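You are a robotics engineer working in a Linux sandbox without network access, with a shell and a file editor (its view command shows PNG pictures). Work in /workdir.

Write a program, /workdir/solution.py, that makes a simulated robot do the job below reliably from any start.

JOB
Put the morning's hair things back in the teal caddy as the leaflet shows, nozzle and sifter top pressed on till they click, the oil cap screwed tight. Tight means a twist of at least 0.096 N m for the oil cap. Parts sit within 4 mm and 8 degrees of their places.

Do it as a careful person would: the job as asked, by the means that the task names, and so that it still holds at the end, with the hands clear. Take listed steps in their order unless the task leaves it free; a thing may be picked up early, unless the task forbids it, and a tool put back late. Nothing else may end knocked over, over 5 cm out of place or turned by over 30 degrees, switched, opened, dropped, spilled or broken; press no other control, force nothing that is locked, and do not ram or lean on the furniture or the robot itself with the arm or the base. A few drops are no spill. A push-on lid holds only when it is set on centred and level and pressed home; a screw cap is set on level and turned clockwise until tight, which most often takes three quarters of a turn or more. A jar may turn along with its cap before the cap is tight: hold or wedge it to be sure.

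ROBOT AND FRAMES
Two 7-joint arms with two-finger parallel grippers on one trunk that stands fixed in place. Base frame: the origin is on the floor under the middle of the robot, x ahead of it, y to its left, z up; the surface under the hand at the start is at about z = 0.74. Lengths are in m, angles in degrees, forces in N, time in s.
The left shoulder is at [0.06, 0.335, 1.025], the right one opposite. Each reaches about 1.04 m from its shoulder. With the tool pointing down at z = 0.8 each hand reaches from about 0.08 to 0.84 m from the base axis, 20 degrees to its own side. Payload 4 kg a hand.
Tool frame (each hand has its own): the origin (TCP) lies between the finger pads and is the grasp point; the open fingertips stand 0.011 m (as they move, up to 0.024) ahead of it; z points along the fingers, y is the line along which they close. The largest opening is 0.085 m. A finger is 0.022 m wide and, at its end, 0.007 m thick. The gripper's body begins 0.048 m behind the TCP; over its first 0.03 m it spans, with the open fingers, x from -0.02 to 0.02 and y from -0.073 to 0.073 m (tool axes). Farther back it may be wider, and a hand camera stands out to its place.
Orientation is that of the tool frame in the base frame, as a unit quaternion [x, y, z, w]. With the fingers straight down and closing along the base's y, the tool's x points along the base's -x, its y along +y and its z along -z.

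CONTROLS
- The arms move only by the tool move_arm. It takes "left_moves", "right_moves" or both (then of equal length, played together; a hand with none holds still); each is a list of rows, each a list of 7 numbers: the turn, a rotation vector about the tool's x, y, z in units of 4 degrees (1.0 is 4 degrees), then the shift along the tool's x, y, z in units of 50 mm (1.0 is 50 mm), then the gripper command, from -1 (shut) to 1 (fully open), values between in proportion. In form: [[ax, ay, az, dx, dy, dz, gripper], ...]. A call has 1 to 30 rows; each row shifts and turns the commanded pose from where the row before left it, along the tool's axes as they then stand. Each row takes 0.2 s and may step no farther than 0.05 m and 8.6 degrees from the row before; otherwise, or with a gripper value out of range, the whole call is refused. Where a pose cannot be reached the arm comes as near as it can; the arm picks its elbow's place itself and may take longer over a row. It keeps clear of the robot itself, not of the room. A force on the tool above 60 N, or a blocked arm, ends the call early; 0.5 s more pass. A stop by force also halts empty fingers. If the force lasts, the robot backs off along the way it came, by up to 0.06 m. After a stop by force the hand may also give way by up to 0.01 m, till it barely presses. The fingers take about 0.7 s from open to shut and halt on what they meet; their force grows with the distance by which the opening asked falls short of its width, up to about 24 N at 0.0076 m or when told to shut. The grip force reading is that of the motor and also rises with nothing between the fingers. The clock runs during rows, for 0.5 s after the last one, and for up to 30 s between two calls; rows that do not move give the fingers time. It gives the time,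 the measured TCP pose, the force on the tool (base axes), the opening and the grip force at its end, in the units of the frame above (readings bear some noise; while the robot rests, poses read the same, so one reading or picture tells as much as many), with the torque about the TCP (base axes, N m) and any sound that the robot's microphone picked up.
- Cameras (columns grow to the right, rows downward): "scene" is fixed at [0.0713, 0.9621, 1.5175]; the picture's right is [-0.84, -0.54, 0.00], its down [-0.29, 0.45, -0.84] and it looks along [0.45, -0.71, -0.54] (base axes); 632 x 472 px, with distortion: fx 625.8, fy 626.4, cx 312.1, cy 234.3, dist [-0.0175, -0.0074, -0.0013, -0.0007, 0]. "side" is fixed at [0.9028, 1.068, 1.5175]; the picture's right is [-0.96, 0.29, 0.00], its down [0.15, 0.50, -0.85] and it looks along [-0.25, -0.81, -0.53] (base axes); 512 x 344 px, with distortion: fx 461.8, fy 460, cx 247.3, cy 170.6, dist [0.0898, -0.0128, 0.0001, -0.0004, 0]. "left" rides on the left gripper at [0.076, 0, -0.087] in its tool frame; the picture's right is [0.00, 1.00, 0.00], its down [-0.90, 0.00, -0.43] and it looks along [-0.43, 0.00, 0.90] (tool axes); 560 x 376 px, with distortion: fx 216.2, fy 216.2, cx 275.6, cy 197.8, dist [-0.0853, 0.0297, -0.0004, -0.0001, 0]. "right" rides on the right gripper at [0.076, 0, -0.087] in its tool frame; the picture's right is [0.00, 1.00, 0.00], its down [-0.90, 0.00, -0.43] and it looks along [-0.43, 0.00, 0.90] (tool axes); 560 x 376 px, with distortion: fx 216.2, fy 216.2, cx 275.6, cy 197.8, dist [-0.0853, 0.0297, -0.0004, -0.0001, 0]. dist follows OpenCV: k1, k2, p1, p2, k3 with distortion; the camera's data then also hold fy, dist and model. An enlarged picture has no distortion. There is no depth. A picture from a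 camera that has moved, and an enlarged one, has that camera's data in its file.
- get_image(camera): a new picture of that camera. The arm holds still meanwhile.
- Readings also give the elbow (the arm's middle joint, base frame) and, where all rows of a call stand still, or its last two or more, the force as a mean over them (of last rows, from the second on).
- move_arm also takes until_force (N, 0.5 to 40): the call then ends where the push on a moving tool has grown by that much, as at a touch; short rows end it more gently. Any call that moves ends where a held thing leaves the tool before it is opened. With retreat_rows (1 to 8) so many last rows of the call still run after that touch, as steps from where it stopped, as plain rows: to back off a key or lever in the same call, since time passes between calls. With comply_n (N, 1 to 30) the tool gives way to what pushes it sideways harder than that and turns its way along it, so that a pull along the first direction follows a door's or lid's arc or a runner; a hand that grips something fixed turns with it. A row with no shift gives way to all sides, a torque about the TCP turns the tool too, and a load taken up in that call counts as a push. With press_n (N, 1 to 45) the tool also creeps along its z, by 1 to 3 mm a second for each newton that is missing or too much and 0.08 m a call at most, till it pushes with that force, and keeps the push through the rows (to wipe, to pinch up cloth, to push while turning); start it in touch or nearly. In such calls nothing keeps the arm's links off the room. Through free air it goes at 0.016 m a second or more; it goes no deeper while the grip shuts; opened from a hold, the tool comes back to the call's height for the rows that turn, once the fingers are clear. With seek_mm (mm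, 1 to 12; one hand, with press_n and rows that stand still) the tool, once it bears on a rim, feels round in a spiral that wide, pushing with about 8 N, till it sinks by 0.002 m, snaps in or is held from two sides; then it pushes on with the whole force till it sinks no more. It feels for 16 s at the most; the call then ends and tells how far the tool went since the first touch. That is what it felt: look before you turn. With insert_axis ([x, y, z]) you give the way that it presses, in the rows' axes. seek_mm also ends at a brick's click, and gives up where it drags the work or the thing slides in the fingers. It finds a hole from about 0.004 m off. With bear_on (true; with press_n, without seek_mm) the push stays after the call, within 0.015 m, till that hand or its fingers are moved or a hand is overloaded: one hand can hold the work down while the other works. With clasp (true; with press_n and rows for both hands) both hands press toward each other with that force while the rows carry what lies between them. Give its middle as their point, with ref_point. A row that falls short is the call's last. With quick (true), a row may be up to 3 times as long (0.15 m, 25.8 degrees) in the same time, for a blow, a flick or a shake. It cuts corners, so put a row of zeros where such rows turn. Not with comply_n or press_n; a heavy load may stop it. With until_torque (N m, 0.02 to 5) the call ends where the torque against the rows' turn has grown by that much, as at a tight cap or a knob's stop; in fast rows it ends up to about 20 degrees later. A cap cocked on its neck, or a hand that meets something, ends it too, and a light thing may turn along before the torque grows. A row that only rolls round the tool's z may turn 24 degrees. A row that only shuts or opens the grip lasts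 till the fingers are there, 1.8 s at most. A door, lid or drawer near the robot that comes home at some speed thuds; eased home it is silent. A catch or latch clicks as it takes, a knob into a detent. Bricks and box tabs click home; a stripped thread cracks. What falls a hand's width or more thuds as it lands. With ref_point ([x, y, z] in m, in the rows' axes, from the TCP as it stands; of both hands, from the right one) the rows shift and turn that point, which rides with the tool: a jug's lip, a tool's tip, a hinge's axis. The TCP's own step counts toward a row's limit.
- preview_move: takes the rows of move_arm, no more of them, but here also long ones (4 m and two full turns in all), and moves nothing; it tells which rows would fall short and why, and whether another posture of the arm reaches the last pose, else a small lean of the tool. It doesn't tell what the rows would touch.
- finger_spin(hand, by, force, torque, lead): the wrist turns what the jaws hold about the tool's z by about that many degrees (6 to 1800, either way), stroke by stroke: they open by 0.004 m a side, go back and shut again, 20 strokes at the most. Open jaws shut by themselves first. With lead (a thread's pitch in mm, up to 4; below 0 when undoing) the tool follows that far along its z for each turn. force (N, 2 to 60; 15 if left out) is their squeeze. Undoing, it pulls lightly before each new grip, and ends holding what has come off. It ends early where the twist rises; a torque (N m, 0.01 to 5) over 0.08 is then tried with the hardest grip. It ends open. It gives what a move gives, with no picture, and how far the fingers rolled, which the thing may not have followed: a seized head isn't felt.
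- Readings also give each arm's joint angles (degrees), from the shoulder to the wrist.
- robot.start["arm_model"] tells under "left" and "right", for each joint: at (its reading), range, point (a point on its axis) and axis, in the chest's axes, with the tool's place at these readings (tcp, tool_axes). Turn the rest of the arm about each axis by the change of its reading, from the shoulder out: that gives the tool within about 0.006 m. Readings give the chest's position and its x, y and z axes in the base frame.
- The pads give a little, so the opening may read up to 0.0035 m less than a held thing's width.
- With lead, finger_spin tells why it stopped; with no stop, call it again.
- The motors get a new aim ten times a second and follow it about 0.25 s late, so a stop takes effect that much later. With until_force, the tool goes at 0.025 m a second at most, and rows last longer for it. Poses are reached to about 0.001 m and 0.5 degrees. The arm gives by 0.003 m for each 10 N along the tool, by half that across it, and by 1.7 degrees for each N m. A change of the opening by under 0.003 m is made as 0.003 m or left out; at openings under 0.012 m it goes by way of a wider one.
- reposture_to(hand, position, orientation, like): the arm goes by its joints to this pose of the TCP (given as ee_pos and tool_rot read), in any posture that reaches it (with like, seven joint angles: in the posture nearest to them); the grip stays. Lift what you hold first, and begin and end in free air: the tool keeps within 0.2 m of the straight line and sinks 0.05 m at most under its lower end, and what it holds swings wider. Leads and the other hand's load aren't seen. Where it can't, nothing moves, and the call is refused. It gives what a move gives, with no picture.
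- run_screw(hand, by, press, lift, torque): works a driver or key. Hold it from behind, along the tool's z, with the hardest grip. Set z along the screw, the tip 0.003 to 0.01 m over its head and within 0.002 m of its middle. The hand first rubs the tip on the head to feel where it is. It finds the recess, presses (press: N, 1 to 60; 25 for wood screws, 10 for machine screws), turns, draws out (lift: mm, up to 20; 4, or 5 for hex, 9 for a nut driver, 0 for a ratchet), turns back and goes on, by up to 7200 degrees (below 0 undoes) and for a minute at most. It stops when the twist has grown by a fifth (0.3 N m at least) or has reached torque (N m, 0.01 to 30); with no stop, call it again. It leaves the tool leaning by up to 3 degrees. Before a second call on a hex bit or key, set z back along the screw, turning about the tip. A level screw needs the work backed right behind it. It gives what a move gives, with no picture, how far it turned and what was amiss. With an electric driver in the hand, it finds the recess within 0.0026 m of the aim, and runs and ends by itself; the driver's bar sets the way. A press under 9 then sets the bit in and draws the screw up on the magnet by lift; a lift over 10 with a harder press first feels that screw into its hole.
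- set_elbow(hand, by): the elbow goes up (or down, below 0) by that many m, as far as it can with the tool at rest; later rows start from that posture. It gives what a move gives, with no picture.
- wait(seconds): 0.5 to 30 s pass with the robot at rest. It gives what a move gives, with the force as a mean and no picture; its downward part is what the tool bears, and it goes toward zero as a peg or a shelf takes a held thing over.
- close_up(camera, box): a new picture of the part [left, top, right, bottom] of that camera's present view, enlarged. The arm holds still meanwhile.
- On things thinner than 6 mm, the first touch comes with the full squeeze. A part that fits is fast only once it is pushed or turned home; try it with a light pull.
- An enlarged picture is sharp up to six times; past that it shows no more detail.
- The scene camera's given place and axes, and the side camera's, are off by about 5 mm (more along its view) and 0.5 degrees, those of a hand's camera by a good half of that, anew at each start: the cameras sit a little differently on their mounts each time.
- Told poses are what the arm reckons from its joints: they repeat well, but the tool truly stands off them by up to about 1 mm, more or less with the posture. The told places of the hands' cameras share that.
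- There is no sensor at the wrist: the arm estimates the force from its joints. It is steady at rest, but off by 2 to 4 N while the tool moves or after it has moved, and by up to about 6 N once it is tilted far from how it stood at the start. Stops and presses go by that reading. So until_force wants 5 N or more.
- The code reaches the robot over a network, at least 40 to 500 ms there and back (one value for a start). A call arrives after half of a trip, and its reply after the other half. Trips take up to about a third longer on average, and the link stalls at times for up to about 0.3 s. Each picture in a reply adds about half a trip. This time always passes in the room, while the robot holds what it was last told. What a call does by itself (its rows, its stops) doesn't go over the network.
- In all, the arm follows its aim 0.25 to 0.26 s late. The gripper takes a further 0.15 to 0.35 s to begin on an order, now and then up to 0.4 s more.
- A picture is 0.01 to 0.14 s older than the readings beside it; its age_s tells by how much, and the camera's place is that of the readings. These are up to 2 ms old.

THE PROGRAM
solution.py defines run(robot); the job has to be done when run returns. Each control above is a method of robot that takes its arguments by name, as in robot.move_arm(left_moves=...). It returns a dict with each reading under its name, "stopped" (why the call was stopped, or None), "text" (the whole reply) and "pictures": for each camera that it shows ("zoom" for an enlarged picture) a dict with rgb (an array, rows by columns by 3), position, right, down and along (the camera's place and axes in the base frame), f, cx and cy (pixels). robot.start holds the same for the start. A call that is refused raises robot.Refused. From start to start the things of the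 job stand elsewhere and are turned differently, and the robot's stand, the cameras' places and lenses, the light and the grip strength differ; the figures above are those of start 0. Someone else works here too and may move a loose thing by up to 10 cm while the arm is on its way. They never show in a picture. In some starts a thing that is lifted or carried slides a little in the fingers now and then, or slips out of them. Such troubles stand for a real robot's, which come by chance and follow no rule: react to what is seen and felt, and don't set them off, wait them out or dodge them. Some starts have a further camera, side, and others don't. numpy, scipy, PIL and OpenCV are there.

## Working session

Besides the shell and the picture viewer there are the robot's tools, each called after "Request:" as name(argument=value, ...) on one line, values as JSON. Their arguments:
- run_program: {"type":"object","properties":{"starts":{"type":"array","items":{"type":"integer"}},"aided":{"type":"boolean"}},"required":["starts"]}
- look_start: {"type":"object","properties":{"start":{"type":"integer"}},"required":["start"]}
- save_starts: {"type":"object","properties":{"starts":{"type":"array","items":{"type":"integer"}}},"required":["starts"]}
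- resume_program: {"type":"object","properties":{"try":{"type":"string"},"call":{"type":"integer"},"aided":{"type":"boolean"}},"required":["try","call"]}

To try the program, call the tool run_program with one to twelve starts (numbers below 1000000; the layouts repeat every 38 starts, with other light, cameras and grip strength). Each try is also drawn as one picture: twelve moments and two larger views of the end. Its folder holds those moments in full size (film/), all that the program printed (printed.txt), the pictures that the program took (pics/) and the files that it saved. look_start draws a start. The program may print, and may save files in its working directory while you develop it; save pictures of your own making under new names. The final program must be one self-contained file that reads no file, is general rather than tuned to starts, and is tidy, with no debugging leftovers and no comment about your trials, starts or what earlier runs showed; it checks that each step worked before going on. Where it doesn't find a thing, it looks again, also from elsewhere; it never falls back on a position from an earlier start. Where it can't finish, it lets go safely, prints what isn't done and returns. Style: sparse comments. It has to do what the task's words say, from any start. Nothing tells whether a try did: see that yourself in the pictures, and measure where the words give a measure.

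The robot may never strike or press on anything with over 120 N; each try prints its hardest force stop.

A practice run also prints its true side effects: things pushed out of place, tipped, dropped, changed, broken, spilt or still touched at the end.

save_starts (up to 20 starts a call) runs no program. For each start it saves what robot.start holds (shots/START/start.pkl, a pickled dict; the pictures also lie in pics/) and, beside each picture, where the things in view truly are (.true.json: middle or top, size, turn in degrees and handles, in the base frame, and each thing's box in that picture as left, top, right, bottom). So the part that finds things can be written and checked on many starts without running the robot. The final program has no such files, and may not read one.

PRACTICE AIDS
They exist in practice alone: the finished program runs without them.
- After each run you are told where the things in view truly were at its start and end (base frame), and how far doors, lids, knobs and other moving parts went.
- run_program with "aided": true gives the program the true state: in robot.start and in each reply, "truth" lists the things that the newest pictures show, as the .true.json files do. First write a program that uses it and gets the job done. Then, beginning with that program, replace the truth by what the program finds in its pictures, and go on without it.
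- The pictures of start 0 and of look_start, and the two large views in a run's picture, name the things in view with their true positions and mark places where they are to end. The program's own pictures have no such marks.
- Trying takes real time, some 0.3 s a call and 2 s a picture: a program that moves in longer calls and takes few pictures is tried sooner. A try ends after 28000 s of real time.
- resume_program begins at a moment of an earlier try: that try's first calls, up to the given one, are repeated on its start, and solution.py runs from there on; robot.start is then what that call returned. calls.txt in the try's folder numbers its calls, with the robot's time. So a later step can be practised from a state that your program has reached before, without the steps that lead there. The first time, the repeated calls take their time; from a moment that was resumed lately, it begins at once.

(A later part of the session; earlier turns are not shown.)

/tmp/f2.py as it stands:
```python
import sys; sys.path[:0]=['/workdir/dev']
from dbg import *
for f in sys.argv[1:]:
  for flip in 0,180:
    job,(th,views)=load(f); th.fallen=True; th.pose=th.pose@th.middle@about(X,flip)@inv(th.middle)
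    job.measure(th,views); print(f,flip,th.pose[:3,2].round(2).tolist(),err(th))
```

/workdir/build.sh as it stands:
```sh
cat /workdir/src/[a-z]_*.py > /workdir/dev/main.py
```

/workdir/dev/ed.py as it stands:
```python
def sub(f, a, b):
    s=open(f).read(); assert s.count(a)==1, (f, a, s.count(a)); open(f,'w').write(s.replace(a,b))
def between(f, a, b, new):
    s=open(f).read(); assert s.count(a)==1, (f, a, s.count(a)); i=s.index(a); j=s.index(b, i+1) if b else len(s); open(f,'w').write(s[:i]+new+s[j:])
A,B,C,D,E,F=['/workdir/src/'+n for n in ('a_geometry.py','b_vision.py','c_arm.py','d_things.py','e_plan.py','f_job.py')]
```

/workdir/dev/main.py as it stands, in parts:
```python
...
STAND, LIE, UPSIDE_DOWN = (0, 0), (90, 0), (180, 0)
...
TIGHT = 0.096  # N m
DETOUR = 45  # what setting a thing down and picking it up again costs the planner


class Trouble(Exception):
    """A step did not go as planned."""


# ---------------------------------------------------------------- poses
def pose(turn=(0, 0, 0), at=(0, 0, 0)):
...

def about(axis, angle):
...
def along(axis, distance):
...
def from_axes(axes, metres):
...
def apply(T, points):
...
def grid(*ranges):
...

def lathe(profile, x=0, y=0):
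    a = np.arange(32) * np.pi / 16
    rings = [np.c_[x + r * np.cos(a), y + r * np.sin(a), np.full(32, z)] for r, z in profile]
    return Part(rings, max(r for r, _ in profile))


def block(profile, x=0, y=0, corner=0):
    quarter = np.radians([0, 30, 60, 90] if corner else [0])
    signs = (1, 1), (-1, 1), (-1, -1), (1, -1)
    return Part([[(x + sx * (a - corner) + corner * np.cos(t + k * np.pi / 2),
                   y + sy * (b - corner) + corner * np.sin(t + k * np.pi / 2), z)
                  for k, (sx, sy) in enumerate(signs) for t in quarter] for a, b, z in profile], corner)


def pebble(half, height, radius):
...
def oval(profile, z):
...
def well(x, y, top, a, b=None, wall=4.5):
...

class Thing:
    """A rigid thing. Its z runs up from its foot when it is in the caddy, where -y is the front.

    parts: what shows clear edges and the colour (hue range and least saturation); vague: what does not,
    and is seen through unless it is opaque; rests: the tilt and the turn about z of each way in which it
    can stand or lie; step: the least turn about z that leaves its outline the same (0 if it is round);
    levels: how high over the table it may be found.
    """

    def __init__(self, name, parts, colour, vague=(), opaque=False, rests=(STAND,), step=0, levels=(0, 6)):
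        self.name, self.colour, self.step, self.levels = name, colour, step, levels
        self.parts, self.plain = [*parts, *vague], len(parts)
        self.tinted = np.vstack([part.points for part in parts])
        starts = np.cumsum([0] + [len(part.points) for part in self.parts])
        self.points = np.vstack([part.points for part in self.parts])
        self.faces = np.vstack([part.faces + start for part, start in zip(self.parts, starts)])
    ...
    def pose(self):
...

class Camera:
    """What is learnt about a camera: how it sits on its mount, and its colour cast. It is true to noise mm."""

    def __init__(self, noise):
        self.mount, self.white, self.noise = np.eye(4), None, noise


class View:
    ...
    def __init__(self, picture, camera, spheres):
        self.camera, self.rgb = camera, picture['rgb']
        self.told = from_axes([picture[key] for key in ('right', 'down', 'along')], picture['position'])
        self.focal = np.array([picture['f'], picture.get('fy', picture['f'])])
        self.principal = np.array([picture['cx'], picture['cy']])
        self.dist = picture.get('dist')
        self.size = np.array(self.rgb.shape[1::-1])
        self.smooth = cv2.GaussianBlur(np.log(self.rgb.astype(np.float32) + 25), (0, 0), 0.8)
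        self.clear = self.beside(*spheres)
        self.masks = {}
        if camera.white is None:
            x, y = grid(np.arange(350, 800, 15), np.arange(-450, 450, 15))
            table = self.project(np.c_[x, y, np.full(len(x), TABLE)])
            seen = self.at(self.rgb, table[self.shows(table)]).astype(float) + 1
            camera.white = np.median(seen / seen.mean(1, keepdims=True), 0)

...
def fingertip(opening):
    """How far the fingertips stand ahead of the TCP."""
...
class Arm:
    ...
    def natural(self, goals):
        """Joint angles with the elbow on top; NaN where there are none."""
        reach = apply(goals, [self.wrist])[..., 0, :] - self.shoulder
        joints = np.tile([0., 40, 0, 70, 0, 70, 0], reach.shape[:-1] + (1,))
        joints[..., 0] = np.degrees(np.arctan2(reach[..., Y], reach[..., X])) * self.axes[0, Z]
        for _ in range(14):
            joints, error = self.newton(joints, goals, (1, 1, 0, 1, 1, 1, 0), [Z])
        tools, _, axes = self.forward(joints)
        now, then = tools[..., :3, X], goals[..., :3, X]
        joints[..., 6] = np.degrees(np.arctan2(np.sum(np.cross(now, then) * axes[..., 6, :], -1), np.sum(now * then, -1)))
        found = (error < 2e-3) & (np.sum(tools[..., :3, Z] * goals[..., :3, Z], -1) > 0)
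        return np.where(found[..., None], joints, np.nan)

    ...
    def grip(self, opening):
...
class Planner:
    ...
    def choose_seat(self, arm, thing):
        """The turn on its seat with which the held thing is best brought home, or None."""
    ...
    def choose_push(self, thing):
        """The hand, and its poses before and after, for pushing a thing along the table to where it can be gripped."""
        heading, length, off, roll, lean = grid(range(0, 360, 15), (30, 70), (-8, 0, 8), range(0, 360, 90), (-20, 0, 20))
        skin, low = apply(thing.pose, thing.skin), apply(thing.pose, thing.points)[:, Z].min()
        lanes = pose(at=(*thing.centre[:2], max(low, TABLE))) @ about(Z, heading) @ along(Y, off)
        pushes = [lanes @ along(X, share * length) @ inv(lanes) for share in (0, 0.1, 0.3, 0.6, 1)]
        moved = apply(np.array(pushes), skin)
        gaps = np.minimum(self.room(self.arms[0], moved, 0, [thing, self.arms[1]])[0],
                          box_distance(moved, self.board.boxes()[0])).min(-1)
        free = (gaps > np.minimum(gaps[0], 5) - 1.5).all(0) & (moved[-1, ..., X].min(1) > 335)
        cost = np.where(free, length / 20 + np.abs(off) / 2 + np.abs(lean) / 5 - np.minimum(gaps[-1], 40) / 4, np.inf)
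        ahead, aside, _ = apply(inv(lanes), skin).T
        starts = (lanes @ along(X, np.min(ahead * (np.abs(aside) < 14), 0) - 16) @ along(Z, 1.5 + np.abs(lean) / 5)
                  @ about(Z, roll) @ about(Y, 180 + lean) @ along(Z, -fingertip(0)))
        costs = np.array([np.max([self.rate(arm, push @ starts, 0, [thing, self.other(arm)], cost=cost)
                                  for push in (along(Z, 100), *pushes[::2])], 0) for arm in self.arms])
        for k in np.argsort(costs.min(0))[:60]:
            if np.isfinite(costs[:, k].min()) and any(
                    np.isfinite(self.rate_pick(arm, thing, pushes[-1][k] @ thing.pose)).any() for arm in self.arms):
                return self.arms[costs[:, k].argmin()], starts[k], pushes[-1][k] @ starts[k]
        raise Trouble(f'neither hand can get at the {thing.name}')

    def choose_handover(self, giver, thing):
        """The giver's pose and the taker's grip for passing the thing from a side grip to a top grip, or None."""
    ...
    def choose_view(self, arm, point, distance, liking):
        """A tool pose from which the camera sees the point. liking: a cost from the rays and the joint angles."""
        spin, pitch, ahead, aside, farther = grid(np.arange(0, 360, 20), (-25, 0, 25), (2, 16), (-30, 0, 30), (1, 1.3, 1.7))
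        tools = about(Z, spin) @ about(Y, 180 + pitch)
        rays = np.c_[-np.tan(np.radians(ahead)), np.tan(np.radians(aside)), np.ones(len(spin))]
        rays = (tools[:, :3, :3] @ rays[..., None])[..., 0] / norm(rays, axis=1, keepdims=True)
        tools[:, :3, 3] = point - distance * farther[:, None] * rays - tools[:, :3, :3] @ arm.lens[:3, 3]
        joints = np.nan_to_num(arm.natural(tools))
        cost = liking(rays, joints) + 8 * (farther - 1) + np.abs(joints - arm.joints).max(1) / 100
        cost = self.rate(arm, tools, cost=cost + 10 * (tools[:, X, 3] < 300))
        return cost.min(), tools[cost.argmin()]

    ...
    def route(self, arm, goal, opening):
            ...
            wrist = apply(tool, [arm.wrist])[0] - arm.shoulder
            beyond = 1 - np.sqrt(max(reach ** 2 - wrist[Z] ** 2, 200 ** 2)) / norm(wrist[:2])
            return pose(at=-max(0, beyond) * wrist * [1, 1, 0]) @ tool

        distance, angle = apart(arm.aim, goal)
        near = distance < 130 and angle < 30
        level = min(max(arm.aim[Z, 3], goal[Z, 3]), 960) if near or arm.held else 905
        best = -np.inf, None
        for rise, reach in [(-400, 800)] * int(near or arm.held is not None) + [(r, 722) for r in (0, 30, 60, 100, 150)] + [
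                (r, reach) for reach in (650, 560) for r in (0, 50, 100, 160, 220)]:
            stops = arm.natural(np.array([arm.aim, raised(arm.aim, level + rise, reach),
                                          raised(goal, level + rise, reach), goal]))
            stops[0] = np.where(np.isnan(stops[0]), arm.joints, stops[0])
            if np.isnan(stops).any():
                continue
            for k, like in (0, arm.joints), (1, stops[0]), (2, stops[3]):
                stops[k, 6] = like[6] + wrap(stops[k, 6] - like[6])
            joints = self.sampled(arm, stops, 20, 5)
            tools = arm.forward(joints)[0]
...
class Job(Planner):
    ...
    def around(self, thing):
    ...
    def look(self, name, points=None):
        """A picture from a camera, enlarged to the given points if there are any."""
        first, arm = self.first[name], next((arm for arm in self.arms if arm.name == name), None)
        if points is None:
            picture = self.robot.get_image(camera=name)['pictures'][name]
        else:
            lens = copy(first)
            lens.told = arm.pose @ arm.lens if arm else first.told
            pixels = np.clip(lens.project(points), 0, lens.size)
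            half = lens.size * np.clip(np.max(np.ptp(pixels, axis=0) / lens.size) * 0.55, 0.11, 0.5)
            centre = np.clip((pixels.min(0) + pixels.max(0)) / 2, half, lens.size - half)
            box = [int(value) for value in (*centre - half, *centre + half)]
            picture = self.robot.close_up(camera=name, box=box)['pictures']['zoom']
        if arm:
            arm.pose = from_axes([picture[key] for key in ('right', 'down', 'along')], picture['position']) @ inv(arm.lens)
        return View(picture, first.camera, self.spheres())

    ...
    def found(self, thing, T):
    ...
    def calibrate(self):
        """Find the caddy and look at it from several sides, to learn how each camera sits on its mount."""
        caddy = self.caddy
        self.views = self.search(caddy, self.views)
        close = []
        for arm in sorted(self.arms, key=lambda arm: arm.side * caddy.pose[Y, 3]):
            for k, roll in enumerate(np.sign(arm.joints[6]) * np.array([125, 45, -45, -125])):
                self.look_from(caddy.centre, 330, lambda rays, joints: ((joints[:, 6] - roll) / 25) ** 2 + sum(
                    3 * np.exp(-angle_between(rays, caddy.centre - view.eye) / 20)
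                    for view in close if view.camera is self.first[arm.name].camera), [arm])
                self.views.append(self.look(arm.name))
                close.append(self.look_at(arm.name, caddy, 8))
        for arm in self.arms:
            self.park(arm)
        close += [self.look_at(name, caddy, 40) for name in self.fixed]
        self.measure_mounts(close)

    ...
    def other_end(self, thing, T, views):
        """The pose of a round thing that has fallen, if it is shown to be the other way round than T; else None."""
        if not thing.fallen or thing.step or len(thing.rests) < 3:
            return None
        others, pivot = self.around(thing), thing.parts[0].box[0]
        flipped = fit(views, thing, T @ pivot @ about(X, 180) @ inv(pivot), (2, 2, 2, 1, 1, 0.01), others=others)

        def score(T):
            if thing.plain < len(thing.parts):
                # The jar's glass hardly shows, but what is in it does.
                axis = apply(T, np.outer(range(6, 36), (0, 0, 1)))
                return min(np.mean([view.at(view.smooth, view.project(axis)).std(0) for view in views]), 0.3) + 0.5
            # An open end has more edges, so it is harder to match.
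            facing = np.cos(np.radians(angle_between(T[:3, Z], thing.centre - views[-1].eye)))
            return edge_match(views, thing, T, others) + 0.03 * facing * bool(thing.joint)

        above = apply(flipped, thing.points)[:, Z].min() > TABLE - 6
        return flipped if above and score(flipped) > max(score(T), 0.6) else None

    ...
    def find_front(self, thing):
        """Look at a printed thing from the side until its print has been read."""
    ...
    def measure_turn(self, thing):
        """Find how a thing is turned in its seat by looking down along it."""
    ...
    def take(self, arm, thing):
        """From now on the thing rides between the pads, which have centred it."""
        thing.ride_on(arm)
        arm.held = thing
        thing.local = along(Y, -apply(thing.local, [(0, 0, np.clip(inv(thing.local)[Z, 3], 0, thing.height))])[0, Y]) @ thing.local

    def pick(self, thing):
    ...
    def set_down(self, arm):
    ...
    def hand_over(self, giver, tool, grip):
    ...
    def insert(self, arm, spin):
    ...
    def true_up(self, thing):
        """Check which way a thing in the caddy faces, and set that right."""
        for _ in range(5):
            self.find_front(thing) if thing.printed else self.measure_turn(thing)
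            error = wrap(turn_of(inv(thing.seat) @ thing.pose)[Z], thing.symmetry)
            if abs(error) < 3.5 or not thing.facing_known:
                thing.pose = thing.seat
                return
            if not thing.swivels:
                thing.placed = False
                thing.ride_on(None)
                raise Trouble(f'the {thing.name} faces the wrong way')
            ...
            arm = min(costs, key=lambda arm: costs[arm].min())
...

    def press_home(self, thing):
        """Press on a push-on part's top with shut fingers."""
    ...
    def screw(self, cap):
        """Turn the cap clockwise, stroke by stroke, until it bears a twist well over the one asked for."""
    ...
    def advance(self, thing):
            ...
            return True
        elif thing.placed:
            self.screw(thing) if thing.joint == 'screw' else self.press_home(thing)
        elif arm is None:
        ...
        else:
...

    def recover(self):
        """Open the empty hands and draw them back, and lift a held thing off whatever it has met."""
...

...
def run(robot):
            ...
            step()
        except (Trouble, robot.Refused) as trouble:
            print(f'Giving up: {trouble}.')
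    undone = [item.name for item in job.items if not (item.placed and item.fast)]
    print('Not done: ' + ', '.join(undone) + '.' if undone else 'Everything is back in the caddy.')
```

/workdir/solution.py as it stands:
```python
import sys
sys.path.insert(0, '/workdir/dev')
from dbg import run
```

```bash
cd /workdir; cp dev/main.py dev/v3_pretidy.py; cat > src/d_things.py <<'E'


# ---------------------------------------------------------------- the things

class Grips:
    """Tool poses in a thing's frame: turned about its axis by spin, and by pitch about the closing line.

    The axis passes between the pads at the given height, inset from the fingertips. The hand comes from,
    and leaves by, so far back.
    """

    def __init__(self, width, back, spin, pitch, height, inset, cost):
        self.width, self.back, self.spin, self.pitch, self.cost = width, back, spin, pitch, cost
        self.poses = along(Z, height) @ about(Z, spin) @ about(Y, 180 + pitch) @ along(Z, inset - fingertip(width))


class Item(Thing):
    """A thing that goes in the caddy.

    seat: where its foot ends on its parent; depth: how far it overlaps the parent there; snug: how much of
    that is a close fit; top and side: a grip's width, the pads' height (the least, for top) and the spins
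    that suit; symmetry: the least turn that leaves it as the leaflet shows; joint: 'click', 'screw' or None;
    printed: its front is told by a print; swivels: it can be turned in its seat.
    """

    def __init__(self, name, parts, colour, parent, seat, depth, top, side, snug=None, symmetry=15, joint=None,
                 printed=False, swivels=False, **more):
        super().__init__(name, parts, colour, **more)
        self.parent, self.offset, self.depth, self.snug = parent, pose(at=seat), depth, snug or depth
        self.symmetry, self.joint, self.printed, self.swivels = symmetry, joint, printed, swivels
        self.facing_known, self.placed, self.fast, self.misses = not printed, False, False, 0
        self.skin = np.vstack([box_points(part.box) for part in self.parts])

        width, low, spins = top
        inset = min(15, (self.height - low) / 2 - 3)
        spin, pitch = grid(spins, np.arange(-32, 33, 8))
        rise = inset * np.cos(np.radians(pitch)) + 11 * np.abs(np.sin(np.radians(pitch)))
        back, cost = self.height - low + 25, (pitch / 9) ** 2
        self.top = Grips(width, back, spin, pitch, low + rise, inset, cost)
        self.under = Grips(width, 50, spin, 180 + pitch, min(low + 6, 16) - rise, inset, cost)

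        width, height, spins = side
        spin, way, lean, inset = grid(spins, (-90, 90), (-20, -10, 0, 10, 20), (14, 9, 6, 3.5, 1.5))
        self.side = Grips(width, 65, spin, way + lean, height, inset, (lean / 9) ** 2 + 12 / inset)

    @property
    def seat(self):
        return self.parent.pose @ self.offset

    def grips_at(self, T):
        return self.top if T[Z, Z] > 0.7 else self.under if T[Z, Z] < -0.7 else self.side


def catalogue():
    """The caddy, the wooden rest, and the items in the leaflet's order."""
    any_way, square = np.arange(0, 360, 15), np.arange(0, 360, 90)
    any_end = STAND, LIE, UPSIDE_DOWN
    caddy = Thing(
        'caddy', [block([(120, 70, 2), (120, 70, 13.5)], corner=2), well(-82, -30, 42, 20.5, 20.5),
                  well(0, -34, 34, 26.8), well(82, -30, 42, 21.8), well(-45, 42, 69, 8.8),
                  well(45, 42, 59, 11.8, 3.8, wall=5)], TEAL, step=180, levels=[0])
    rest = Thing('wooden rest', [block([(50, 90, 0), (50, 90, 6)])], (WOOD, BLUE_GREY), step=180, levels=[0])
    bottle = Item(
        'oil bottle', [pebble(19.8, 86, 3), lathe([(10.1, 86), (10.1, 108), (6.1, 108), (5, 70)])], AMBER,
        caddy, seat=(-82, -30, 14), depth=28, top=(40, 56, square), side=(40, 24, square),
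        symmetry=180, printed=True, rests=(STAND, LIE), step=90)
    nozzle = Item(
        'nozzle', [lathe([(5, 0), (6.2, 1.5), (6.2, 7), (10.2, 7), (10.2, 10), (6, 10), (6, 21), (1.9, 29)])], GREEN,
        bottle, seat=(0, 0, 101), depth=7, top=(12.5, 12, any_way), side=(20.4, -0.5, any_way),
        joint='click', rests=(STAND, (110, 0)))
    cap = Item(
        'oil cap', [lathe([(11.3, 40), (11.3, 0), (14.7, 0), (14.7, 42.5), (13.2, 44)])], YELLOW,
        bottle, seat=(0, 0, 96), depth=34, top=(29, 20, any_way), side=(29, 5, any_way),
        snug=15, joint='screw', rests=any_end)
    shaker = Item(
        'powder shaker', [lathe([(21, 1), (21, 106), (17, 106), (17, 117), (13.4, 117), (13.4, 95)])], None,
        caddy, seat=(82, -30, 14), depth=28, top=(42, 74, any_way), side=(42, 40, any_way),
        symmetry=360, printed=True, swivels=True, rests=any_end)
    sifter = Item(
        'sifter top', [lathe([(17, 17), (17, 1), (18, 0), (21, 0), (21, 18), (19, 20)])], PINK,
        shaker, seat=(0, 0, 106), depth=11, top=(42, 2.5, any_way), side=(42, 0, any_way),
        joint='click', rests=any_end)
    jar = Item(
        'hair band jar', [lathe([(26.9, 45.5), (26.9, 56.3), (25.6, 58)])], CYAN,
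        caddy, seat=(0, -34, 14), depth=20, top=(54, 40, any_way), side=(51, 20, any_way),
        vague=[lathe([(25.7, 0), (25.7, 45.5)])], rests=any_end)
    brush = Item(
        'hairbrush', [lathe([(6.2, 0), (8.1, 1.7), (8.1, 97.7)]), oval([(23.2, 39.8, 0), (23.2, 39.8, 7.7)], 129.5)],
        BROWN, caddy, seat=(-45, 42, 14), depth=55, top=(46, 115, (90, 270)), side=(16, 66, any_way),
        symmetry=360, swivels=True, vague=[oval([(20, 34, -17), (19, 34, 0)], 130)],
        rests=(LIE, (85, 180), (83, 90), (83, 270)), step=360)
    comb = Item(
        'comb', [block([(8, 3, 0), (11, 3, 3), (11, 3, 78)]), block([(6, 3, 78), (6, 3, 175)], x=-5)], BLUE,
        caddy, seat=(45, 42, 14), depth=45, top=(6, 140, (0, 180)), side=(22, 62, (90, 270)),
        symmetry=360, vague=[block([(14, 2, 79), (14, 2, 174)], x=15)], opaque=True,
        rests=(LIE, (90, 180)), step=360, levels=(0, 16))
    # At these grips the comb hides its own foot from the hand's camera.
    comb.top.cost = comb.top.cost + 8 * (comb.top.pitch > np.where(comb.top.spin, -8, 16))
    return caddy, rest, [bottle, nozzle, cap, shaker, sifter, jar, brush, comb]
E
PYTHONPATH=dev:$PYTHONPATH python - <<'E'
from ed import *
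sub(A,'''DETOUR = 45  # what setting a thing down and picking it up again costs the planner
''','''DETOUR = 45  # what setting a thing down and picking it up again costs the planner

# Least hue, greatest hue, least saturation.
BROWN, AMBER, WOOD, YELLOW = (8, 30, 0.45), (8, 32, 0.45), (26, 42, 0.2), (35, 58, 0.45)
GREEN, TEAL, CYAN = (90, 138, 0.22), (140, 178, 0.12), (177, 198, 0.35)
BLUE, BLUE_GREY, PINK = (208, 245, 0.25), (208, 245, 0.2), (322, 355, 0.22)
''')
sub(A,'''class Thing:
''','''def box_points(box):
    """Points all over the sides of a rounded box."""
    centre, (a, b, c), corner = box
    ring = [(a, 0), (0, b), (-a, 0), (0, -b)]
    ring += [(i * (a - 0.3 * corner), j * (b - 0.3 * corner)) for i, j in product((-1, 1), repeat=2)]
    return apply(centre, [(x, y, z) for z in np.linspace(-c, c, int(c / 7) + 2) for x, y in ring])


class Thing:
''')
sub(A,'''    parts: what shows clear edges and the colour (hue range and least saturation); vague: what does not,
    and is seen through unless it is opaque; rests: the tilt and the turn about z of each way in which it
    can stand or lie; step: the least turn about z that leaves its outline the same (0 if it is round);
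    levels: how high over the table it may be found.
''','''    parts: what shows clear edges and the colour; vague: what does not, and is seen through unless it is
    opaque; rests: the tilt and the turn about z of each way in which it can stand or lie; step: the least
    turn about z that leaves its outline the same (0 if it is round); levels: how high over the table it
    may be found.
''')
sub(A,'''def lathe(profile, x=0, y=0):
''','''def lathe(profile, x=0, y=0):
    """A round part, from rows of radius and height."""
''')
sub(A,'''def block(profile, x=0, y=0, corner=0):
''','''def block(profile, x=0, y=0, corner=0):
    """A rectangular part, from rows of half length, half width and height."""
''')
sub(C,'''        joints[..., 6] = np.degrees(np.arctan2(np.sum(np.cross(now, then) * axes[..., 6, :], -1), np.sum(now * then, -1)))
''','''        sine, cosine = np.sum(np.cross(now, then) * axes[..., 6, :], -1), np.sum(now * then, -1)
        joints[..., 6] = np.degrees(np.arctan2(sine, cosine))
''')
sub(E,'''        heading, length, off, roll, lean = grid(range(0, 360, 15), (30, 70), (-8, 0, 8), range(0, 360, 90), (-20, 0, 20))
''','''        heading, length, off, roll, lean = grid(range(0, 360, 15), (30, 70), (-8, 0, 8),
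                                                range(0, 360, 90), (-20, 0, 20))
''')
sub(E,'''        spin, pitch, ahead, aside, farther = grid(np.arange(0, 360, 20), (-25, 0, 25), (2, 16), (-30, 0, 30), (1, 1.3, 1.7))
''','''        spin, pitch, ahead, aside, farther = grid(range(0, 360, 20), (-25, 0, 25), (2, 16), (-30, 0, 30), (1, 1.3, 1.7))
''')
sub(E,'''        for rise, reach in [(-400, 800)] * int(near or arm.held is not None) + [(r, 722) for r in (0, 30, 60, 100, 150)] + [
                (r, reach) for reach in (650, 560) for r in (0, 50, 100, 160, 220)]:
''','''        ways = [(800, -400)] if near or arm.held else []
        ways += [*product([722], (0, 30, 60, 100, 150)), *product((650, 560), (0, 50, 100, 160, 220))]
        for reach, rise in ways:
''')
sub(F,'''            arm.pose = from_axes([picture[key] for key in ('right', 'down', 'along')], picture['position']) @ inv(arm.lens)
''','''            arm.pose = camera_pose(picture) @ inv(arm.lens)
''')
sub(B,'''        self.told = from_axes([picture[key] for key in ('right', 'down', 'along')], picture['position'])
''','''        self.told = camera_pose(picture)
''')
sub(B,'''class Camera:
''','''def camera_pose(picture):
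    return from_axes([picture[key] for key in ('right', 'down', 'along')], picture['position'])


class Camera:
''')
sub(F,'''        thing.local = along(Y, -apply(thing.local, [(0, 0, np.clip(inv(thing.local)[Z, 3], 0, thing.height))])[0, Y]) @ thing.local
''','''        gripped = 0, 0, np.clip(inv(thing.local)[Z, 3], 0, thing.height)
        thing.local = along(Y, -apply(thing.local, [gripped])[0, Y]) @ thing.local
''')
sub(F,'''for k, roll in enumerate(np.sign(arm.joints[6]) * np.array([125, 45, -45, -125])):''','''for roll in np.sign(arm.joints[6]) * np.array([125, 45, -45, -125]):''')
sub(F,'''        others, pivot = self.around(thing), thing.parts[0].box[0]
''','''        radii = norm(thing.tinted[:, :2], axis=1)
        heights = thing.tinted[radii > 0.85 * radii.max(), Z]
        others, pivot = self.around(thing), along(Z, (heights.min() + heights.max()) / 2)
''')
sub(F,'''            self.find_front(thing) if thing.printed else self.measure_turn(thing)
''','''            if thing.printed:
                self.find_front(thing)
            else:
                self.measure_turn(thing)
''')
between(F,'''        elif thing.placed:
            self.screw(thing) if''','''    def recover(self):''','''        elif thing.placed and thing.joint == 'screw':
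            self.screw(thing)
        elif thing.placed:
            self.press_home(thing)
        elif arm is None:
            self.pick(thing)
        else:
            self.carry_on(arm, thing)
        return False

    def carry_on(self, arm, thing):
        """Seat the held thing, pass it to the other hand, or set it down for a better grip."""
        if arm.grips is not thing.top:
            handover = self.choose_handover(arm, thing)
            if handover:
                return self.hand_over(arm, *handover)
        elif thing.facing_known:
            spin = self.choose_seat(arm, thing)
            if spin is not None:
                return self.insert(arm, spin)
        return self.set_down(arm)

''')
E
sh build.sh; awk 'length>120{print FILENAME": "FNR": "length}' src/*.py; python /tmp/f2.py runs/028_start84/snap/125_measure.pkl runs/028_start85/snap/{051,055,057}_measure.pkl runs/023_start72/snap/{098,105}_measure.pkl runs/023_start65/snap/06[24]_measure.pkl 2>&1 | tail -60
python - <<'E'
import importlib.util,numpy as np
def L(p):
    s=importlib.util.spec_from_file_location('m',p); m=importlib.util.module_from_spec(s); s.loader.exec_module(m); return m
a,b=L('/workdir/dev/v3_pretidy.py').catalogue(),L('/workdir/dev/main.py').catalogue()
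for x,y in zip((a[0],a[1],*a[2]),(b[0],b[1],*b[2])):
    for k,v in x.__dict__.items():
        w=y.__dict__[k]
        if k in('parts',): continue
        if k=='parent': ok=v.name==w.name
        elif k in('top','side','under'): ok=all(np.array_equal(v.__dict__[q],w.__dict__[q]) for q in v.__dict__)
        elif k=='rests': ok=len(v)==len(w) and all(np.array_equal(p,q) for p,q in zip(v,w))
        else: ok=np.array_equal(v,w)
        if not ok: print(x.name,k)
print('same')
E
```

```text
runs/028_start84/snap/125_measure.pkl 0 [0.0, 0.01, -1.0] [powder shaker at [461.3  -1.4 799.3] err [ 1.3 -0.4  0.3] yaw_err -57.0 tilt 179.3/180 age -583]
runs/028_start84/snap/125_measure.pkl 180 [0.0, 0.0, -1.0] [powder shaker at [461.5  -0.5 798.4] err [ 1.5  0.5 -0.6] yaw_err -56.0 tilt 179.8/180 age -583]
runs/028_start85/snap/051_measure.pkl 0 [0.0, -0.0, 1.0] [powder shaker at [ 588.3 -402.4  798.7] err [0.3 0.6 0.7] yaw_err -40.0 tilt 0.1/0 age -286]
runs/028_start85/snap/051_measure.pkl 180 [0.02, -0.01, -1.0] [powder shaker at [ 589.2 -402.9  798.4] err [1.2 0.1 0.4] yaw_err -40.0 tilt 178.6/0 age -286]
runs/028_start85/snap/055_measure.pkl 0 [0.0, -0.0, 1.0] [powder shaker at [ 588.6 -402.1  798.8] err [0.6 0.9 0.8] yaw_err 0.3 tilt 0.2/0 age -291]
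runs/028_start85/snap/055_measure.pkl 180 [0.0, -0.0, 1.0] [powder shaker at [ 588.6 -402.2  798.8] err [0.6 0.8 0.8] yaw_err -38.0 tilt 0.1/0 age -291]
runs/028_start85/snap/057_measure.pkl 0 [0.0, -0.0, 1.0] [powder shaker at [ 588.4 -402.2  798.5] err [0.4 0.8 0.5] yaw_err 0.3 tilt 0.2/0 age -293]
runs/028_start85/snap/057_measure.pkl 180 [-0.0, 0.0, -1.0] [powder shaker at [ 588.4 -402.1  798.1] err [0.4 0.9 0.1] yaw_err 0.3 tilt 179.7/0 age -293]
runs/023_start72/snap/098_measure.pkl 0 [-0.0, -0.0, 1.0] [sifter top at [ 578.8 -176.6  750.3] err [ 0.8 -1.6  0.3] yaw_err 0.0 tilt 0.0/0 age -542]
runs/023_start72/snap/098_measure.pkl 180 [-0.0, -0.0, 1.0] [sifter top at [ 578.8 -176.6  750.4] err [ 0.8 -1.6  0.4] yaw_err 0.0 tilt 0.2/0 age -542]
runs/023_start72/snap/105_measure.pkl 0 [-0.0, 0.01, -1.0] [sifter top at [626.9 -97.1 750.2] err [ 0.9 -1.1  0.2] yaw_err 0.0 tilt 179.6/180 age -571]
runs/023_start72/snap/105_measure.pkl 180 [-0.0, 0.0, -1.0] [sifter top at [626.9 -97.1 750.2] err [ 0.9 -1.1  0.2] yaw_err 0.0 tilt 180.0/180 age -571]
runs/023_start65/snap/062_measure.pkl 0 [0.99, -0.13, 0.0] [oil cap at [614.2  90.6 755.5] err [ 1.2 -1.4  1.5] yaw_err 0.0 tilt 90.0/90 age -379]
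runs/023_start65/snap/062_measure.pkl 180 [0.99, -0.13, 0.0] [oil cap at [614.3  90.6 756.2] err [ 1.3 -1.4  2.2] yaw_err 0.0 tilt 89.9/90 age -379]
runs/023_start65/snap/064_measure.pkl 0 [0.99, -0.14, 0.0] [oil cap at [614.3  91.1 755.3] err [ 1.3 -0.9  1.3] yaw_err 0.0 tilt 90.0/90 age -385]
runs/023_start65/snap/064_measure.pkl 180 [0.99, -0.14, -0.0] [oil cap at [614.3  91.1 755.3] err [ 1.3 -0.9  1.3] yaw_err 0.0 tilt 90.0/90 age -385]
same
```

```bash
cd /workdir; PYTHONPATH=dev:$PYTHONPATH python - <<'E'
from ed import *
sub(F,'''        except (Trouble, robot.Refused) as trouble:
            print(f'Giving up: {trouble}.')
''','''        except Exception as error:  # whatever went wrong, the hands still have to let go and draw back
            print(f'Giving up: {error}.')
''')
E
sh build.sh; cp dev/main.py solution.py; cp dev/main.py dev/v4.py; echo '{}' > dev/hooks.json; python -c "import solution"
```

```text
(no output)
```

Request:
run_program(starts=[2001,2002,2003,2004,2005,2006,2007,2008,2009,2010,2011,2012])

```text
start 2001: the program ran to its end; ended at 606 s after 437 calls; force stops 0; side effects: none; picture: runs/029_start2001/film.png
truly, at the start (base frame, m): hair care caddy middle [0.624, 0.071, 0.774], turned -77.0 degrees; coconut oil bottle middle [0.701, 0.277, 0.794], turned 108.0 degrees; powder shaker middle [0.741, -0.128, 0.798], turned 119.0 degrees; hair band jar middle [0.785, 0.002, 0.769], turned 148.0 degrees; small hairbrush middle [0.63, -0.261, 0.752], turned -102.0 degrees; wide-tooth comb middle [0.762, 0.435, 0.759], turned -94.0 degrees; dripper nozzle middle [0.758, 0.165, 0.754], turned 130.0 degrees; oil cap middle [0.554, 0.304, 0.762], turned -114.0 degrees; sifter top middle [0.576, -0.17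, 0.75], turned -98.0 degrees; wooden rest middle [0.76, 0.412, 0.748], turned -94.0 degrees
truly, at the end (base frame, m): hair care caddy middle [0.624, 0.071, 0.774], turned -77.0 degrees; coconut oil bottle middle [0.576, 0.145, 0.808], turned 100.0 degrees; powder shaker middle [0.613, -0.016, 0.812], turned -77.0 degrees; hair band jar middle [0.591, 0.063, 0.783], turned 130.0 degrees; small hairbrush middle [0.651, 0.123, 0.839], turned -77.0 degrees; wide-tooth comb middle [0.676, 0.027, 0.841], turned -78.0 degrees; oil cap middle [0.576, 0.145, 0.867], turned -134.0 degrees; sifter top middle [0.613, -0.016, 0.869], turned -70.0 degrees
Everything is back in the caddy.

start 2002: the program ran to its end; ended at 594 s after 425 calls; force stops 0; side effects: none; picture: runs/029_start2002/film.png
truly, at the start (base frame, m): hair care caddy middle [0.497, -0.065, 0.774], turned -101.0 degrees; coconut oil bottle middle [0.725, 0.032, 0.794], turned 73.0 degrees; powder shaker middle [0.635, 0.123, 0.798], turned -63.0 degrees; hair band jar middle [0.712, -0.062, 0.769], turned 95.0 degrees; small hairbrush middle [0.534, -0.321, 0.752], turned -124.0 degrees; wide-tooth comb middle [0.669, 0.391, 0.759], turned -94.0 degrees; dripper nozzle middle [0.509, 0.331, 0.754], turned 71.0 degrees; oil cap middle [0.607, 0.192, 0.762], turned -166.0 degrees; sifter top middle [0.636, -0.102, 0.75], turned 81.0 degrees; wooden rest middle [0.667, 0.368, 0.748], turned -94.0 degrees; medium heated roller middle [0.538, 0.51, 0.771], turned 90.0 degrees; large heated roller middle [0.608, 0.51, 0.771], turned 90.0 degrees; heater lead middle [0.631, 0.475, 0.743]; small heated roller middle [0.678, 0.51, 0.771], turned 90.0 degrees; large heated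 roller middle [0.538, 0.58, 0.771], turned 90.0 degrees; caddy leaflet middle [0.878, 0.13, 0.873], turned -91.0 degrees
truly, at the end (base frame, m): hair care caddy middle [0.497, -0.065, 0.774], turned -101.0 degrees; coconut oil bottle middle [0.483, 0.022, 0.808], turned 77.0 degrees; powder shaker middle [0.452, -0.139, 0.812], turned -101.0 degrees; hair band jar middle [0.464, -0.058, 0.783], turned 129.0 degrees; small hairbrush middle [0.542, -0.027, 0.839], turned -101.0 degrees; wide-tooth comb middle [0.527, -0.128, 0.841], turned -100.0 degrees; dripper nozzle middle [0.483, 0.022, 0.869], turned 34.0 degrees; oil cap middle [0.483, 0.022, 0.867], turned 152.0 degrees; sifter top middle [0.452, -0.139, 0.869], turned 67.0 degrees
Trouble: the oil bottle slid in the fingers.
Everything is back in the caddy.

start 2003: the program ran to its end; ended at 629 s after 410 calls; force stops 0; side effects: none; picture: runs/029_start2003/film.png
truly, at the start (base frame, m): hair care caddy middle [0.508, 0.059, 0.774], turned -105.0 degrees; coconut oil bottle middle [0.696, 0.15, 0.794], turned 58.0 degrees; powder shaker middle [0.65, -0.149, 0.798], turned -160.0 degrees; hair band jar middle [0.439, -0.125, 0.769], turned -90.0 degrees; small hairbrush middle [0.526, -0.27, 0.752], turned -117.0 degrees; wide-tooth comb middle [0.627, 0.343, 0.759], turned -123.0 degrees; dripper nozzle middle [0.392, 0.235, 0.754], turned 144.0 degrees; oil cap middle [0.664, -0.029, 0.762], turned -176.0 degrees; sifter top middle [0.651, 0.043, 0.75], turned -163.0 degrees; wooden rest middle [0.614, 0.324, 0.748], turned -123.0 degrees; medium heated roller middle [0.538, 0.51, 0.771], turned 90.0 degrees; heater lead middle [0.631, 0.475, 0.743]; large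 heated roller middle [0.608, 0.51, 0.771], turned 90.0 degrees; small heated roller middle [0.678, 0.51, 0.771], turned 90.0 degrees; caddy leaflet middle [0.873, 0.008, 0.873], turned -90.0 degrees; large heated roller middle [0.538, 0.58, 0.771], turned 90.0 degrees
truly, at the end (base frame, m): hair care caddy middle [0.508, 0.059, 0.774], turned -105.0 degrees; coconut oil bottle middle [0.5, 0.146, 0.808], turned 73.0 degrees; powder shaker middle [0.458, -0.013, 0.812], turned -105.0 degrees; hair band jar middle [0.475, 0.068, 0.783], turned -111.0 degrees; small hairbrush middle [0.555, 0.093, 0.839], turned -105.0 degrees; wide-tooth comb middle [0.534, -0.006, 0.841], turned -105.0 degrees; oil cap middle [0.5, 0.146, 0.867], turned -149.0 degrees; sifter top middle [0.458, -0.013, 0.869], turned 177.0 degrees
Trouble: the hair band jar is not where it was thought to be.
Everything is back in the caddy.

start 2004: the program ran to its end; ended at 583 s after 427 calls; force stops 0; side effects: none; picture: runs/029_start2004/film.png
truly, at the start (base frame, m): hair care caddy middle [0.66, -0.018, 0.774], turned -97.0 degrees; coconut oil bottle middle [0.514, 0.149, 0.794], turned 0.0 degrees; powder shaker middle [0.814, 0.077, 0.798], turned -14.0 degrees; hair band jar middle [0.504, -0.078, 0.769], turned 178.0 degrees; small hairbrush middle [0.723, -0.261, 0.752], turned -70.0 degrees; wide-tooth comb middle [0.683, 0.353, 0.759], turned -98.0 degrees; dripper nozzle middle [0.721, 0.147, 0.754], turned -81.0 degrees; oil cap middle [0.478, 0.073, 0.762], turned -124.0 degrees; sifter top middle [0.703, -0.397, 0.75], turned 29.0 degrees; wooden rest middle [0.679, 0.331, 0.748], turned -98.0 degrees; medium heated roller middle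 [0.638, 0.51, 0.771], turned 90.0 degrees
truly, at the end (base frame, m): hair care caddy middle [0.656, -0.018, 0.774], turned -103.0 degrees; coconut oil bottle middle [0.645, 0.068, 0.808], turned -105.0 degrees; powder shaker middle [0.609, -0.091, 0.812], turned -103.0 degrees; hair band jar middle [0.624, -0.01, 0.783], turned 135.0 degrees; small hairbrush middle [0.703, 0.017, 0.839], turned -103.0 degrees; wide-tooth comb middle [0.685, -0.08, 0.841], turned -103.0 degrees; oil cap middle [0.645, 0.068, 0.867], turned -122.0 degrees; sifter top middle [0.609, -0.091, 0.869], turned 62.0 degrees
Trouble: the powder shaker slid in the fingers.
Everything is back in the caddy.

start 2005: the program ran to its end; ended at 753 s after 461 calls; force stops 0; side effects: none; picture: runs/029_start2005/film.png
truly, at the start (base frame, m): hair care caddy middle [0.444, 0.005, 0.774], turned 164.0 degrees; coconut oil bottle middle [0.663, 0.117, 0.794], turned -17.0 degrees; powder shaker middle [0.752, 0.211, 0.798], turned 84.0 degrees; hair band jar middle [0.705, 0.031, 0.769], turned 78.0 degrees; small hairbrush middle [0.59, -0.261, 0.752], turned -99.0 degrees; wide-tooth comb middle [0.564, 0.427, 0.759], turned -90.0 degrees; dripper nozzle middle [0.511, 0.242, 0.754], turned -171.0 degrees; oil cap middle [0.784, 0.042, 0.762], turned -86.0 degrees; sifter top middle [0.776, -0.143, 0.75], turned 50.0 degrees; wooden rest middle [0.563, 0.404, 0.748], turned -90.0 degrees; medium heated roller middle [0.588, 0.56, 0.771], turned 90.0 degrees
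truly, at the end (base frame, m): hair care caddy middle [0.444, 0.005, 0.774], turned 164.0 degrees; coconut oil bottle middle [0.531, 0.011, 0.808], turned -18.0 degrees; powder shaker middle [0.374, 0.056, 0.812], turned 165.0 degrees; hair band jar middle [0.454, 0.038, 0.783], turned 46.0 degrees; small hairbrush middle [0.478, -0.043, 0.839], turned 163.0 degrees; wide-tooth comb middle [0.379, -0.02, 0.841], turned 164.0 degrees; dripper nozzle middle [0.531, 0.011, 0.87], turned 143.0 degrees; oil cap middle [0.531, 0.011, 0.867], turned -105.0 degrees; sifter top middle [0.374, 0.056, 0.869], turned 95.0 degrees
Everything is back in the caddy.

start 2006: the program ran to its end; ended at 572 s after 394 calls; force stops 0; side effects: none; picture: runs/029_start2006/film.png
truly, at the start (base frame, m): hair care caddy middle [0.498, 0.135, 0.774], turned -166.0 degrees; coconut oil bottle middle [0.404, 0.306, 0.794], turned -87.0 degrees; powder shaker middle [0.683, -0.274, 0.798], turned 61.0 degrees; hair band jar middle [0.562, -0.052, 0.769], turned -116.0 degrees; small hairbrush middle [0.575, -0.136, 0.752], turned -83.0 degrees; wide-tooth comb middle [0.571, 0.445, 0.759], turned -52.0 degrees; dripper nozzle middle [0.649, 0.446, 0.76], turned 174.0 degrees; oil cap middle [0.694, 0.122, 0.762], turned 62.0 degrees; sifter top middle [0.725, -0.1, 0.75], turned -157.0 degrees; wooden rest middle [0.585, 0.427, 0.748], turned -52.0 degrees; caddy leaflet middle [0.877, 0.12, 0.873], turned -90.0 degrees
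truly, at the end (base frame, m): hair care caddy middle [0.498, 0.135, 0.774], turned -166.0 degrees; coconut oil bottle middle [0.57, 0.184, 0.808], turned -168.0 degrees; powder shaker middle [0.411, 0.145, 0.812], turned -168.0 degrees; hair band jar middle [0.49, 0.168, 0.783], turned -87.0 degrees; small hairbrush middle [0.55, 0.109, 0.839], turned -164.0 degrees; wide-tooth comb middle [0.454, 0.08, 0.841], turned -166.0 degrees; oil cap middle [0.57, 0.184, 0.867], turned 59.0 degrees; sifter top middle [0.411, 0.145, 0.869], turned -161.0 degrees
Trouble: the sifter top is not where it was thought to be.
Everything is back in the caddy.

start 2007: the program ran to its end; ended at 582 s after 392 calls; force stops 0; side effects: none; picture: runs/029_start2007/film.png
truly, at the start (base frame, m): hair care caddy middle [0.437, 0.137, 0.774], turned 89.0 degrees; coconut oil bottle middle [0.61, 0.206, 0.794], turned -78.0 degrees; powder shaker middle [0.604, -0.028, 0.798], turned 153.0 degrees; hair band jar middle [0.667, 0.069, 0.769], turned 64.0 degrees; small hairbrush middle [0.587, -0.184, 0.752], turned -80.0 degrees; wide-tooth comb middle [0.527, 0.431, 0.759], turned -100.0 degrees; dripper nozzle middle [0.547, 0.109, 0.754], turned -153.0 degrees; oil cap middle [0.555, 0.281, 0.762], turned -165.0 degrees; sifter top middle [0.462, -0.081, 0.75], turned 62.0 degrees; wooden rest middle [0.523, 0.408, 0.748], turned -100.0 degrees; caddy leaflet middle [0.869, 0.028, 0.873], turned -88.0 degrees; medium heated roller middle [0.538, 0.56, 0.771], turned 90.0 degrees
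truly, at the end (base frame, m): hair care caddy middle [0.437, 0.137, 0.774], turned 89.0 degrees; coconut oil bottle middle [0.465, 0.054, 0.808], turned -93.0 degrees; powder shaker middle [0.468, 0.219, 0.812], turned 89.0 degrees; hair band jar middle [0.47, 0.136, 0.783], turned 154.0 degrees; small hairbrush middle [0.398, 0.092, 0.839], turned 88.0 degrees; wide-tooth comb middle [0.396, 0.192, 0.841], turned 89.0 degrees; dripper nozzle middle [0.465, 0.054, 0.869], turned -169.0 degrees; oil cap middle [0.465, 0.054, 0.867], turned 171.0 degrees; sifter top middle [0.468, 0.219, 0.869], turned 106.0 degrees
Everything is back in the caddy.

start 2008: the program ran to its end; ended at 526 s after 371 calls; force stops 0; side effects: none; picture: runs/029_start2008/film.png
truly, at the start (base frame, m): hair care caddy middle [0.573, 0.07, 0.774], turned -90.0 degrees; coconut oil bottle middle [0.701, 0.173, 0.794], turned 130.0 degrees; powder shaker middle [0.701, 0.042, 0.798], turned -34.0 degrees; hair band jar middle [0.438, 0.105, 0.769], turned 98.0 degrees; small hairbrush middle [0.638, -0.196, 0.752], turned -103.0 degrees; wide-tooth comb middle [0.674, 0.404, 0.759], turned -113.0 degrees; dripper nozzle middle [0.434, 0.174, 0.754], turned -42.0 degrees; oil cap middle [0.444, 0.296, 0.762], turned -129.0 degrees; sifter top middle [0.502, -0.121, 0.75], turned -112.0 degrees
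truly, at the end (base frame, m): hair care caddy middle [0.573, 0.07, 0.774], turned -90.0 degrees; coconut oil bottle middle [0.543, 0.152, 0.808], turned 89.0 degrees; powder shaker middle [0.544, -0.011, 0.812], turned -89.0 degrees; hair band jar middle [0.539, 0.07, 0.783], turned 83.0 degrees; small hairbrush middle [0.611, 0.115, 0.839], turned -90.0 degrees; wide-tooth comb middle [0.615, 0.014, 0.841], turned -90.0 degrees; dripper nozzle middle [0.543, 0.152, 0.869], turned -44.0 degrees; oil cap middle [0.543, 0.152, 0.867], turned -146.0 degrees; sifter top middle [0.544, -0.011, 0.869], turned -83.0 degrees
Everything is back in the caddy.

start 2009: the program ran to its end; ended at 491 s after 376 calls; force stops 0; side effects: none; picture: runs/029_start2009/film.png
truly, at the start (base frame, m): hair care caddy middle [0.567, 0.033, 0.774], turned -89.0 degrees; coconut oil bottle middle [0.369, 0.277, 0.794], turned -47.0 degrees; powder shaker middle [0.465, -0.158, 0.798], turned 99.0 degrees; hair band jar middle [0.69, -0.059, 0.769], turned 82.0 degrees; small hairbrush middle [0.607, -0.222, 0.752], turned -59.0 degrees; wide-tooth comb middle [0.561, 0.408, 0.759], turned -85.0 degrees; dripper nozzle middle [0.704, 0.239, 0.754], turned 7.0 degrees; oil cap middle [0.688, 0.014, 0.762], turned -36.0 degrees; sifter top middle [0.413, 0.136, 0.75], turned -59.0 degrees; wooden rest middle [0.563, 0.385, 0.748], turned -85.0 degrees; medium heated roller middle [0.538, 0.56, 0.771], turned 90.0 degrees; large heated roller middle [0.608, 0.56, 0.771], turned 90.0 degrees; heater lead middle [0.631, 0.525, 0.743]; small heated roller middle [0.678, 0.56, 0.771], turned 90.0 degrees; large heated roller middle [0.538, 0.63, 0.771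], turned 90.0 degrees
truly, at the end (base frame, m): hair care caddy middle [0.567, 0.033, 0.774], turned -89.0 degrees; coconut oil bottle middle [0.535, 0.115, 0.808], turned -91.0 degrees; powder shaker middle [0.539, -0.049, 0.812], turned -90.0 degrees; hair band jar middle [0.533, 0.032, 0.783], turned 53.0 degrees; small hairbrush middle [0.603, 0.08, 0.839], turned -88.0 degrees; wide-tooth comb middle [0.609, -0.022, 0.841], turned -89.0 degrees; dripper nozzle middle [0.534, 0.114, 0.871], turned -2.0 degrees; oil cap middle [0.535, 0.115, 0.867], turned -31.0 degrees; sifter top middle [0.539, -0.049, 0.869], turned -73.0 degrees
Everything is back in the caddy.

start 2010: the program ran to its end; ended at 693 s after 438 calls; force stops 0; side effects: none; picture: runs/029_start2010/film.png
truly, at the start (base frame, m): hair care caddy middle [0.711, 0.025, 0.774], turned -122.0 degrees; coconut oil bottle middle [0.511, -0.054, 0.794], turned 82.0 degrees; powder shaker middle [0.699, -0.364, 0.798], turned 93.0 degrees; hair band jar middle [0.792, -0.203, 0.769], turned -29.0 degrees; small hairbrush middle [0.677, -0.285, 0.752], turned -93.0 degrees; wide-tooth comb middle [0.611, 0.332, 0.759], turned -85.0 degrees; dripper nozzle middle [0.79, 0.26, 0.754], turned 110.0 degrees; oil cap middle [0.744, 0.229, 0.762], turned -79.0 degrees; sifter top middle [0.578, -0.175, 0.75], turned -160.0 degrees; wooden rest middle [0.613, 0.309, 0.748], turned -85.0 degrees
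truly, at the end (base frame, m): hair care caddy middle [0.711, 0.025, 0.774], turned -122.0 degrees; coconut oil bottle middle [0.728, 0.111, 0.808], turned 56.0 degrees; powder shaker middle [0.642, -0.028, 0.812], turned -119.0 degrees; hair band jar middle [0.683, 0.044, 0.783], turned -15.0 degrees; small hairbrush middle [0.767, 0.045, 0.839], turned -122.0 degrees; wide-tooth comb middle [0.719, -0.042, 0.841], turned -122.0 degrees; dripper nozzle middle [0.728, 0.111, 0.869], turned 76.0 degrees; oil cap middle [0.728, 0.111, 0.867], turned -97.0 degrees; sifter top middle [0.642, -0.028, 0.869], turned -160.0 degrees
Everything is back in the caddy.

start 2011: the program ran to its end; ended at 529 s after 390 calls; force stops 0; side effects: none; picture: runs/029_start2011/film.png
truly, at the start (base frame, m): hair care caddy middle [0.636, 0.141, 0.774], turned -89.0 degrees; coconut oil bottle middle [0.428, 0.189, 0.794], turned -113.0 degrees; powder shaker middle [0.698, -0.079, 0.798], turned -141.0 degrees; hair band jar middle [0.445, -0.058, 0.769], turned 88.0 degrees; small hairbrush middle [0.701, -0.165, 0.752], turned -93.0 degrees; wide-tooth comb middle [0.683, 0.464, 0.759], turned -80.0 degrees; dripper nozzle middle [0.774, 0.335, 0.754], turned 12.0 degrees; oil cap middle [0.784, 0.093, 0.762], turned -101.0 degrees; sifter top middle [0.766, 0.011, 0.75], turned -37.0 degrees; wooden rest middle [0.686, 0.441, 0.748], turned -80.0 degrees; medium heated roller middle [0.588, 0.61, 0.771], turned 90.0 degrees; large heated roller middle [0.658, 0.61, 0.771], turned 90.0 degrees
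truly, at the end (base frame, m): hair care caddy middle [0.636, 0.141, 0.774], turned -89.0 degrees; coconut oil bottle middle [0.604, 0.222, 0.808], turned -91.0 degrees; powder shaker middle [0.608, 0.058, 0.812], turned -88.0 degrees; hair band jar middle [0.601, 0.14, 0.783], turned 58.0 degrees; small hairbrush middle [0.673, 0.186, 0.839], turned -89.0 degrees; wide-tooth comb middle [0.679, 0.087, 0.841], turned -90.0 degrees; oil cap middle [0.604, 0.222, 0.867], turned -102.0 degrees; sifter top middle [0.608, 0.058, 0.869], turned -35.0 degrees
Trouble: the hairbrush slipped out of the fingers.
Everything is back in the caddy.

start 2012: the program ran to its end; ended at 617 s after 493 calls; force stops 0; side effects: none; picture: runs/029_start2012/film.png
truly, at the start (base frame, m): hair care caddy middle [0.659, 0.021, 0.774], turned -170.0 degrees; coconut oil bottle middle [0.437, 0.131, 0.794], turned 152.0 degrees; powder shaker middle [0.591, -0.161, 0.798], turned 129.0 degrees; hair band jar middle [0.605, -0.405, 0.769], turned -77.0 degrees; small hairbrush middle [0.623, -0.311, 0.752], turned -86.0 degrees; wide-tooth comb middle [0.586, 0.322, 0.759], turned -85.0 degrees; dripper nozzle middle [0.641, 0.205, 0.754], turned 35.0 degrees; oil cap middle [0.523, -0.106, 0.762], turned 112.0 degrees; sifter top middle [0.489, -0.252, 0.75], turned 126.0 degrees; wooden rest middle [0.588, 0.3, 0.748], turned -85.0 degrees
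truly, at the end (base frame, m): hair care caddy middle [0.659, 0.021, 0.774], turned -170.0 degrees; coconut oil bottle middle [0.735, 0.065, 0.808], turned -171.0 degrees; powder shaker middle [0.574, 0.036, 0.812], turned -170.0 degrees; hair band jar middle [0.654, 0.054, 0.783], turned 23.0 degrees; small hairbrush middle [0.711, -0.008, 0.839], turned -170.0 degrees; wide-tooth comb middle [0.611, -0.031, 0.841], turned -171.0 degrees; dripper nozzle middle [0.806, 0.028, 0.748], turned 115.0 degrees; oil cap middle [0.735, 0.065, 0.867], turned 166.0 degrees; sifter top middle [0.574, 0.036, 0.869], turned 136.0 degrees
Trouble: the nozzle did not click.
Trouble: the nozzle did not click.
Trouble: the hair band jar is not where it was thought to be.
Everything is back in the caddy.
```

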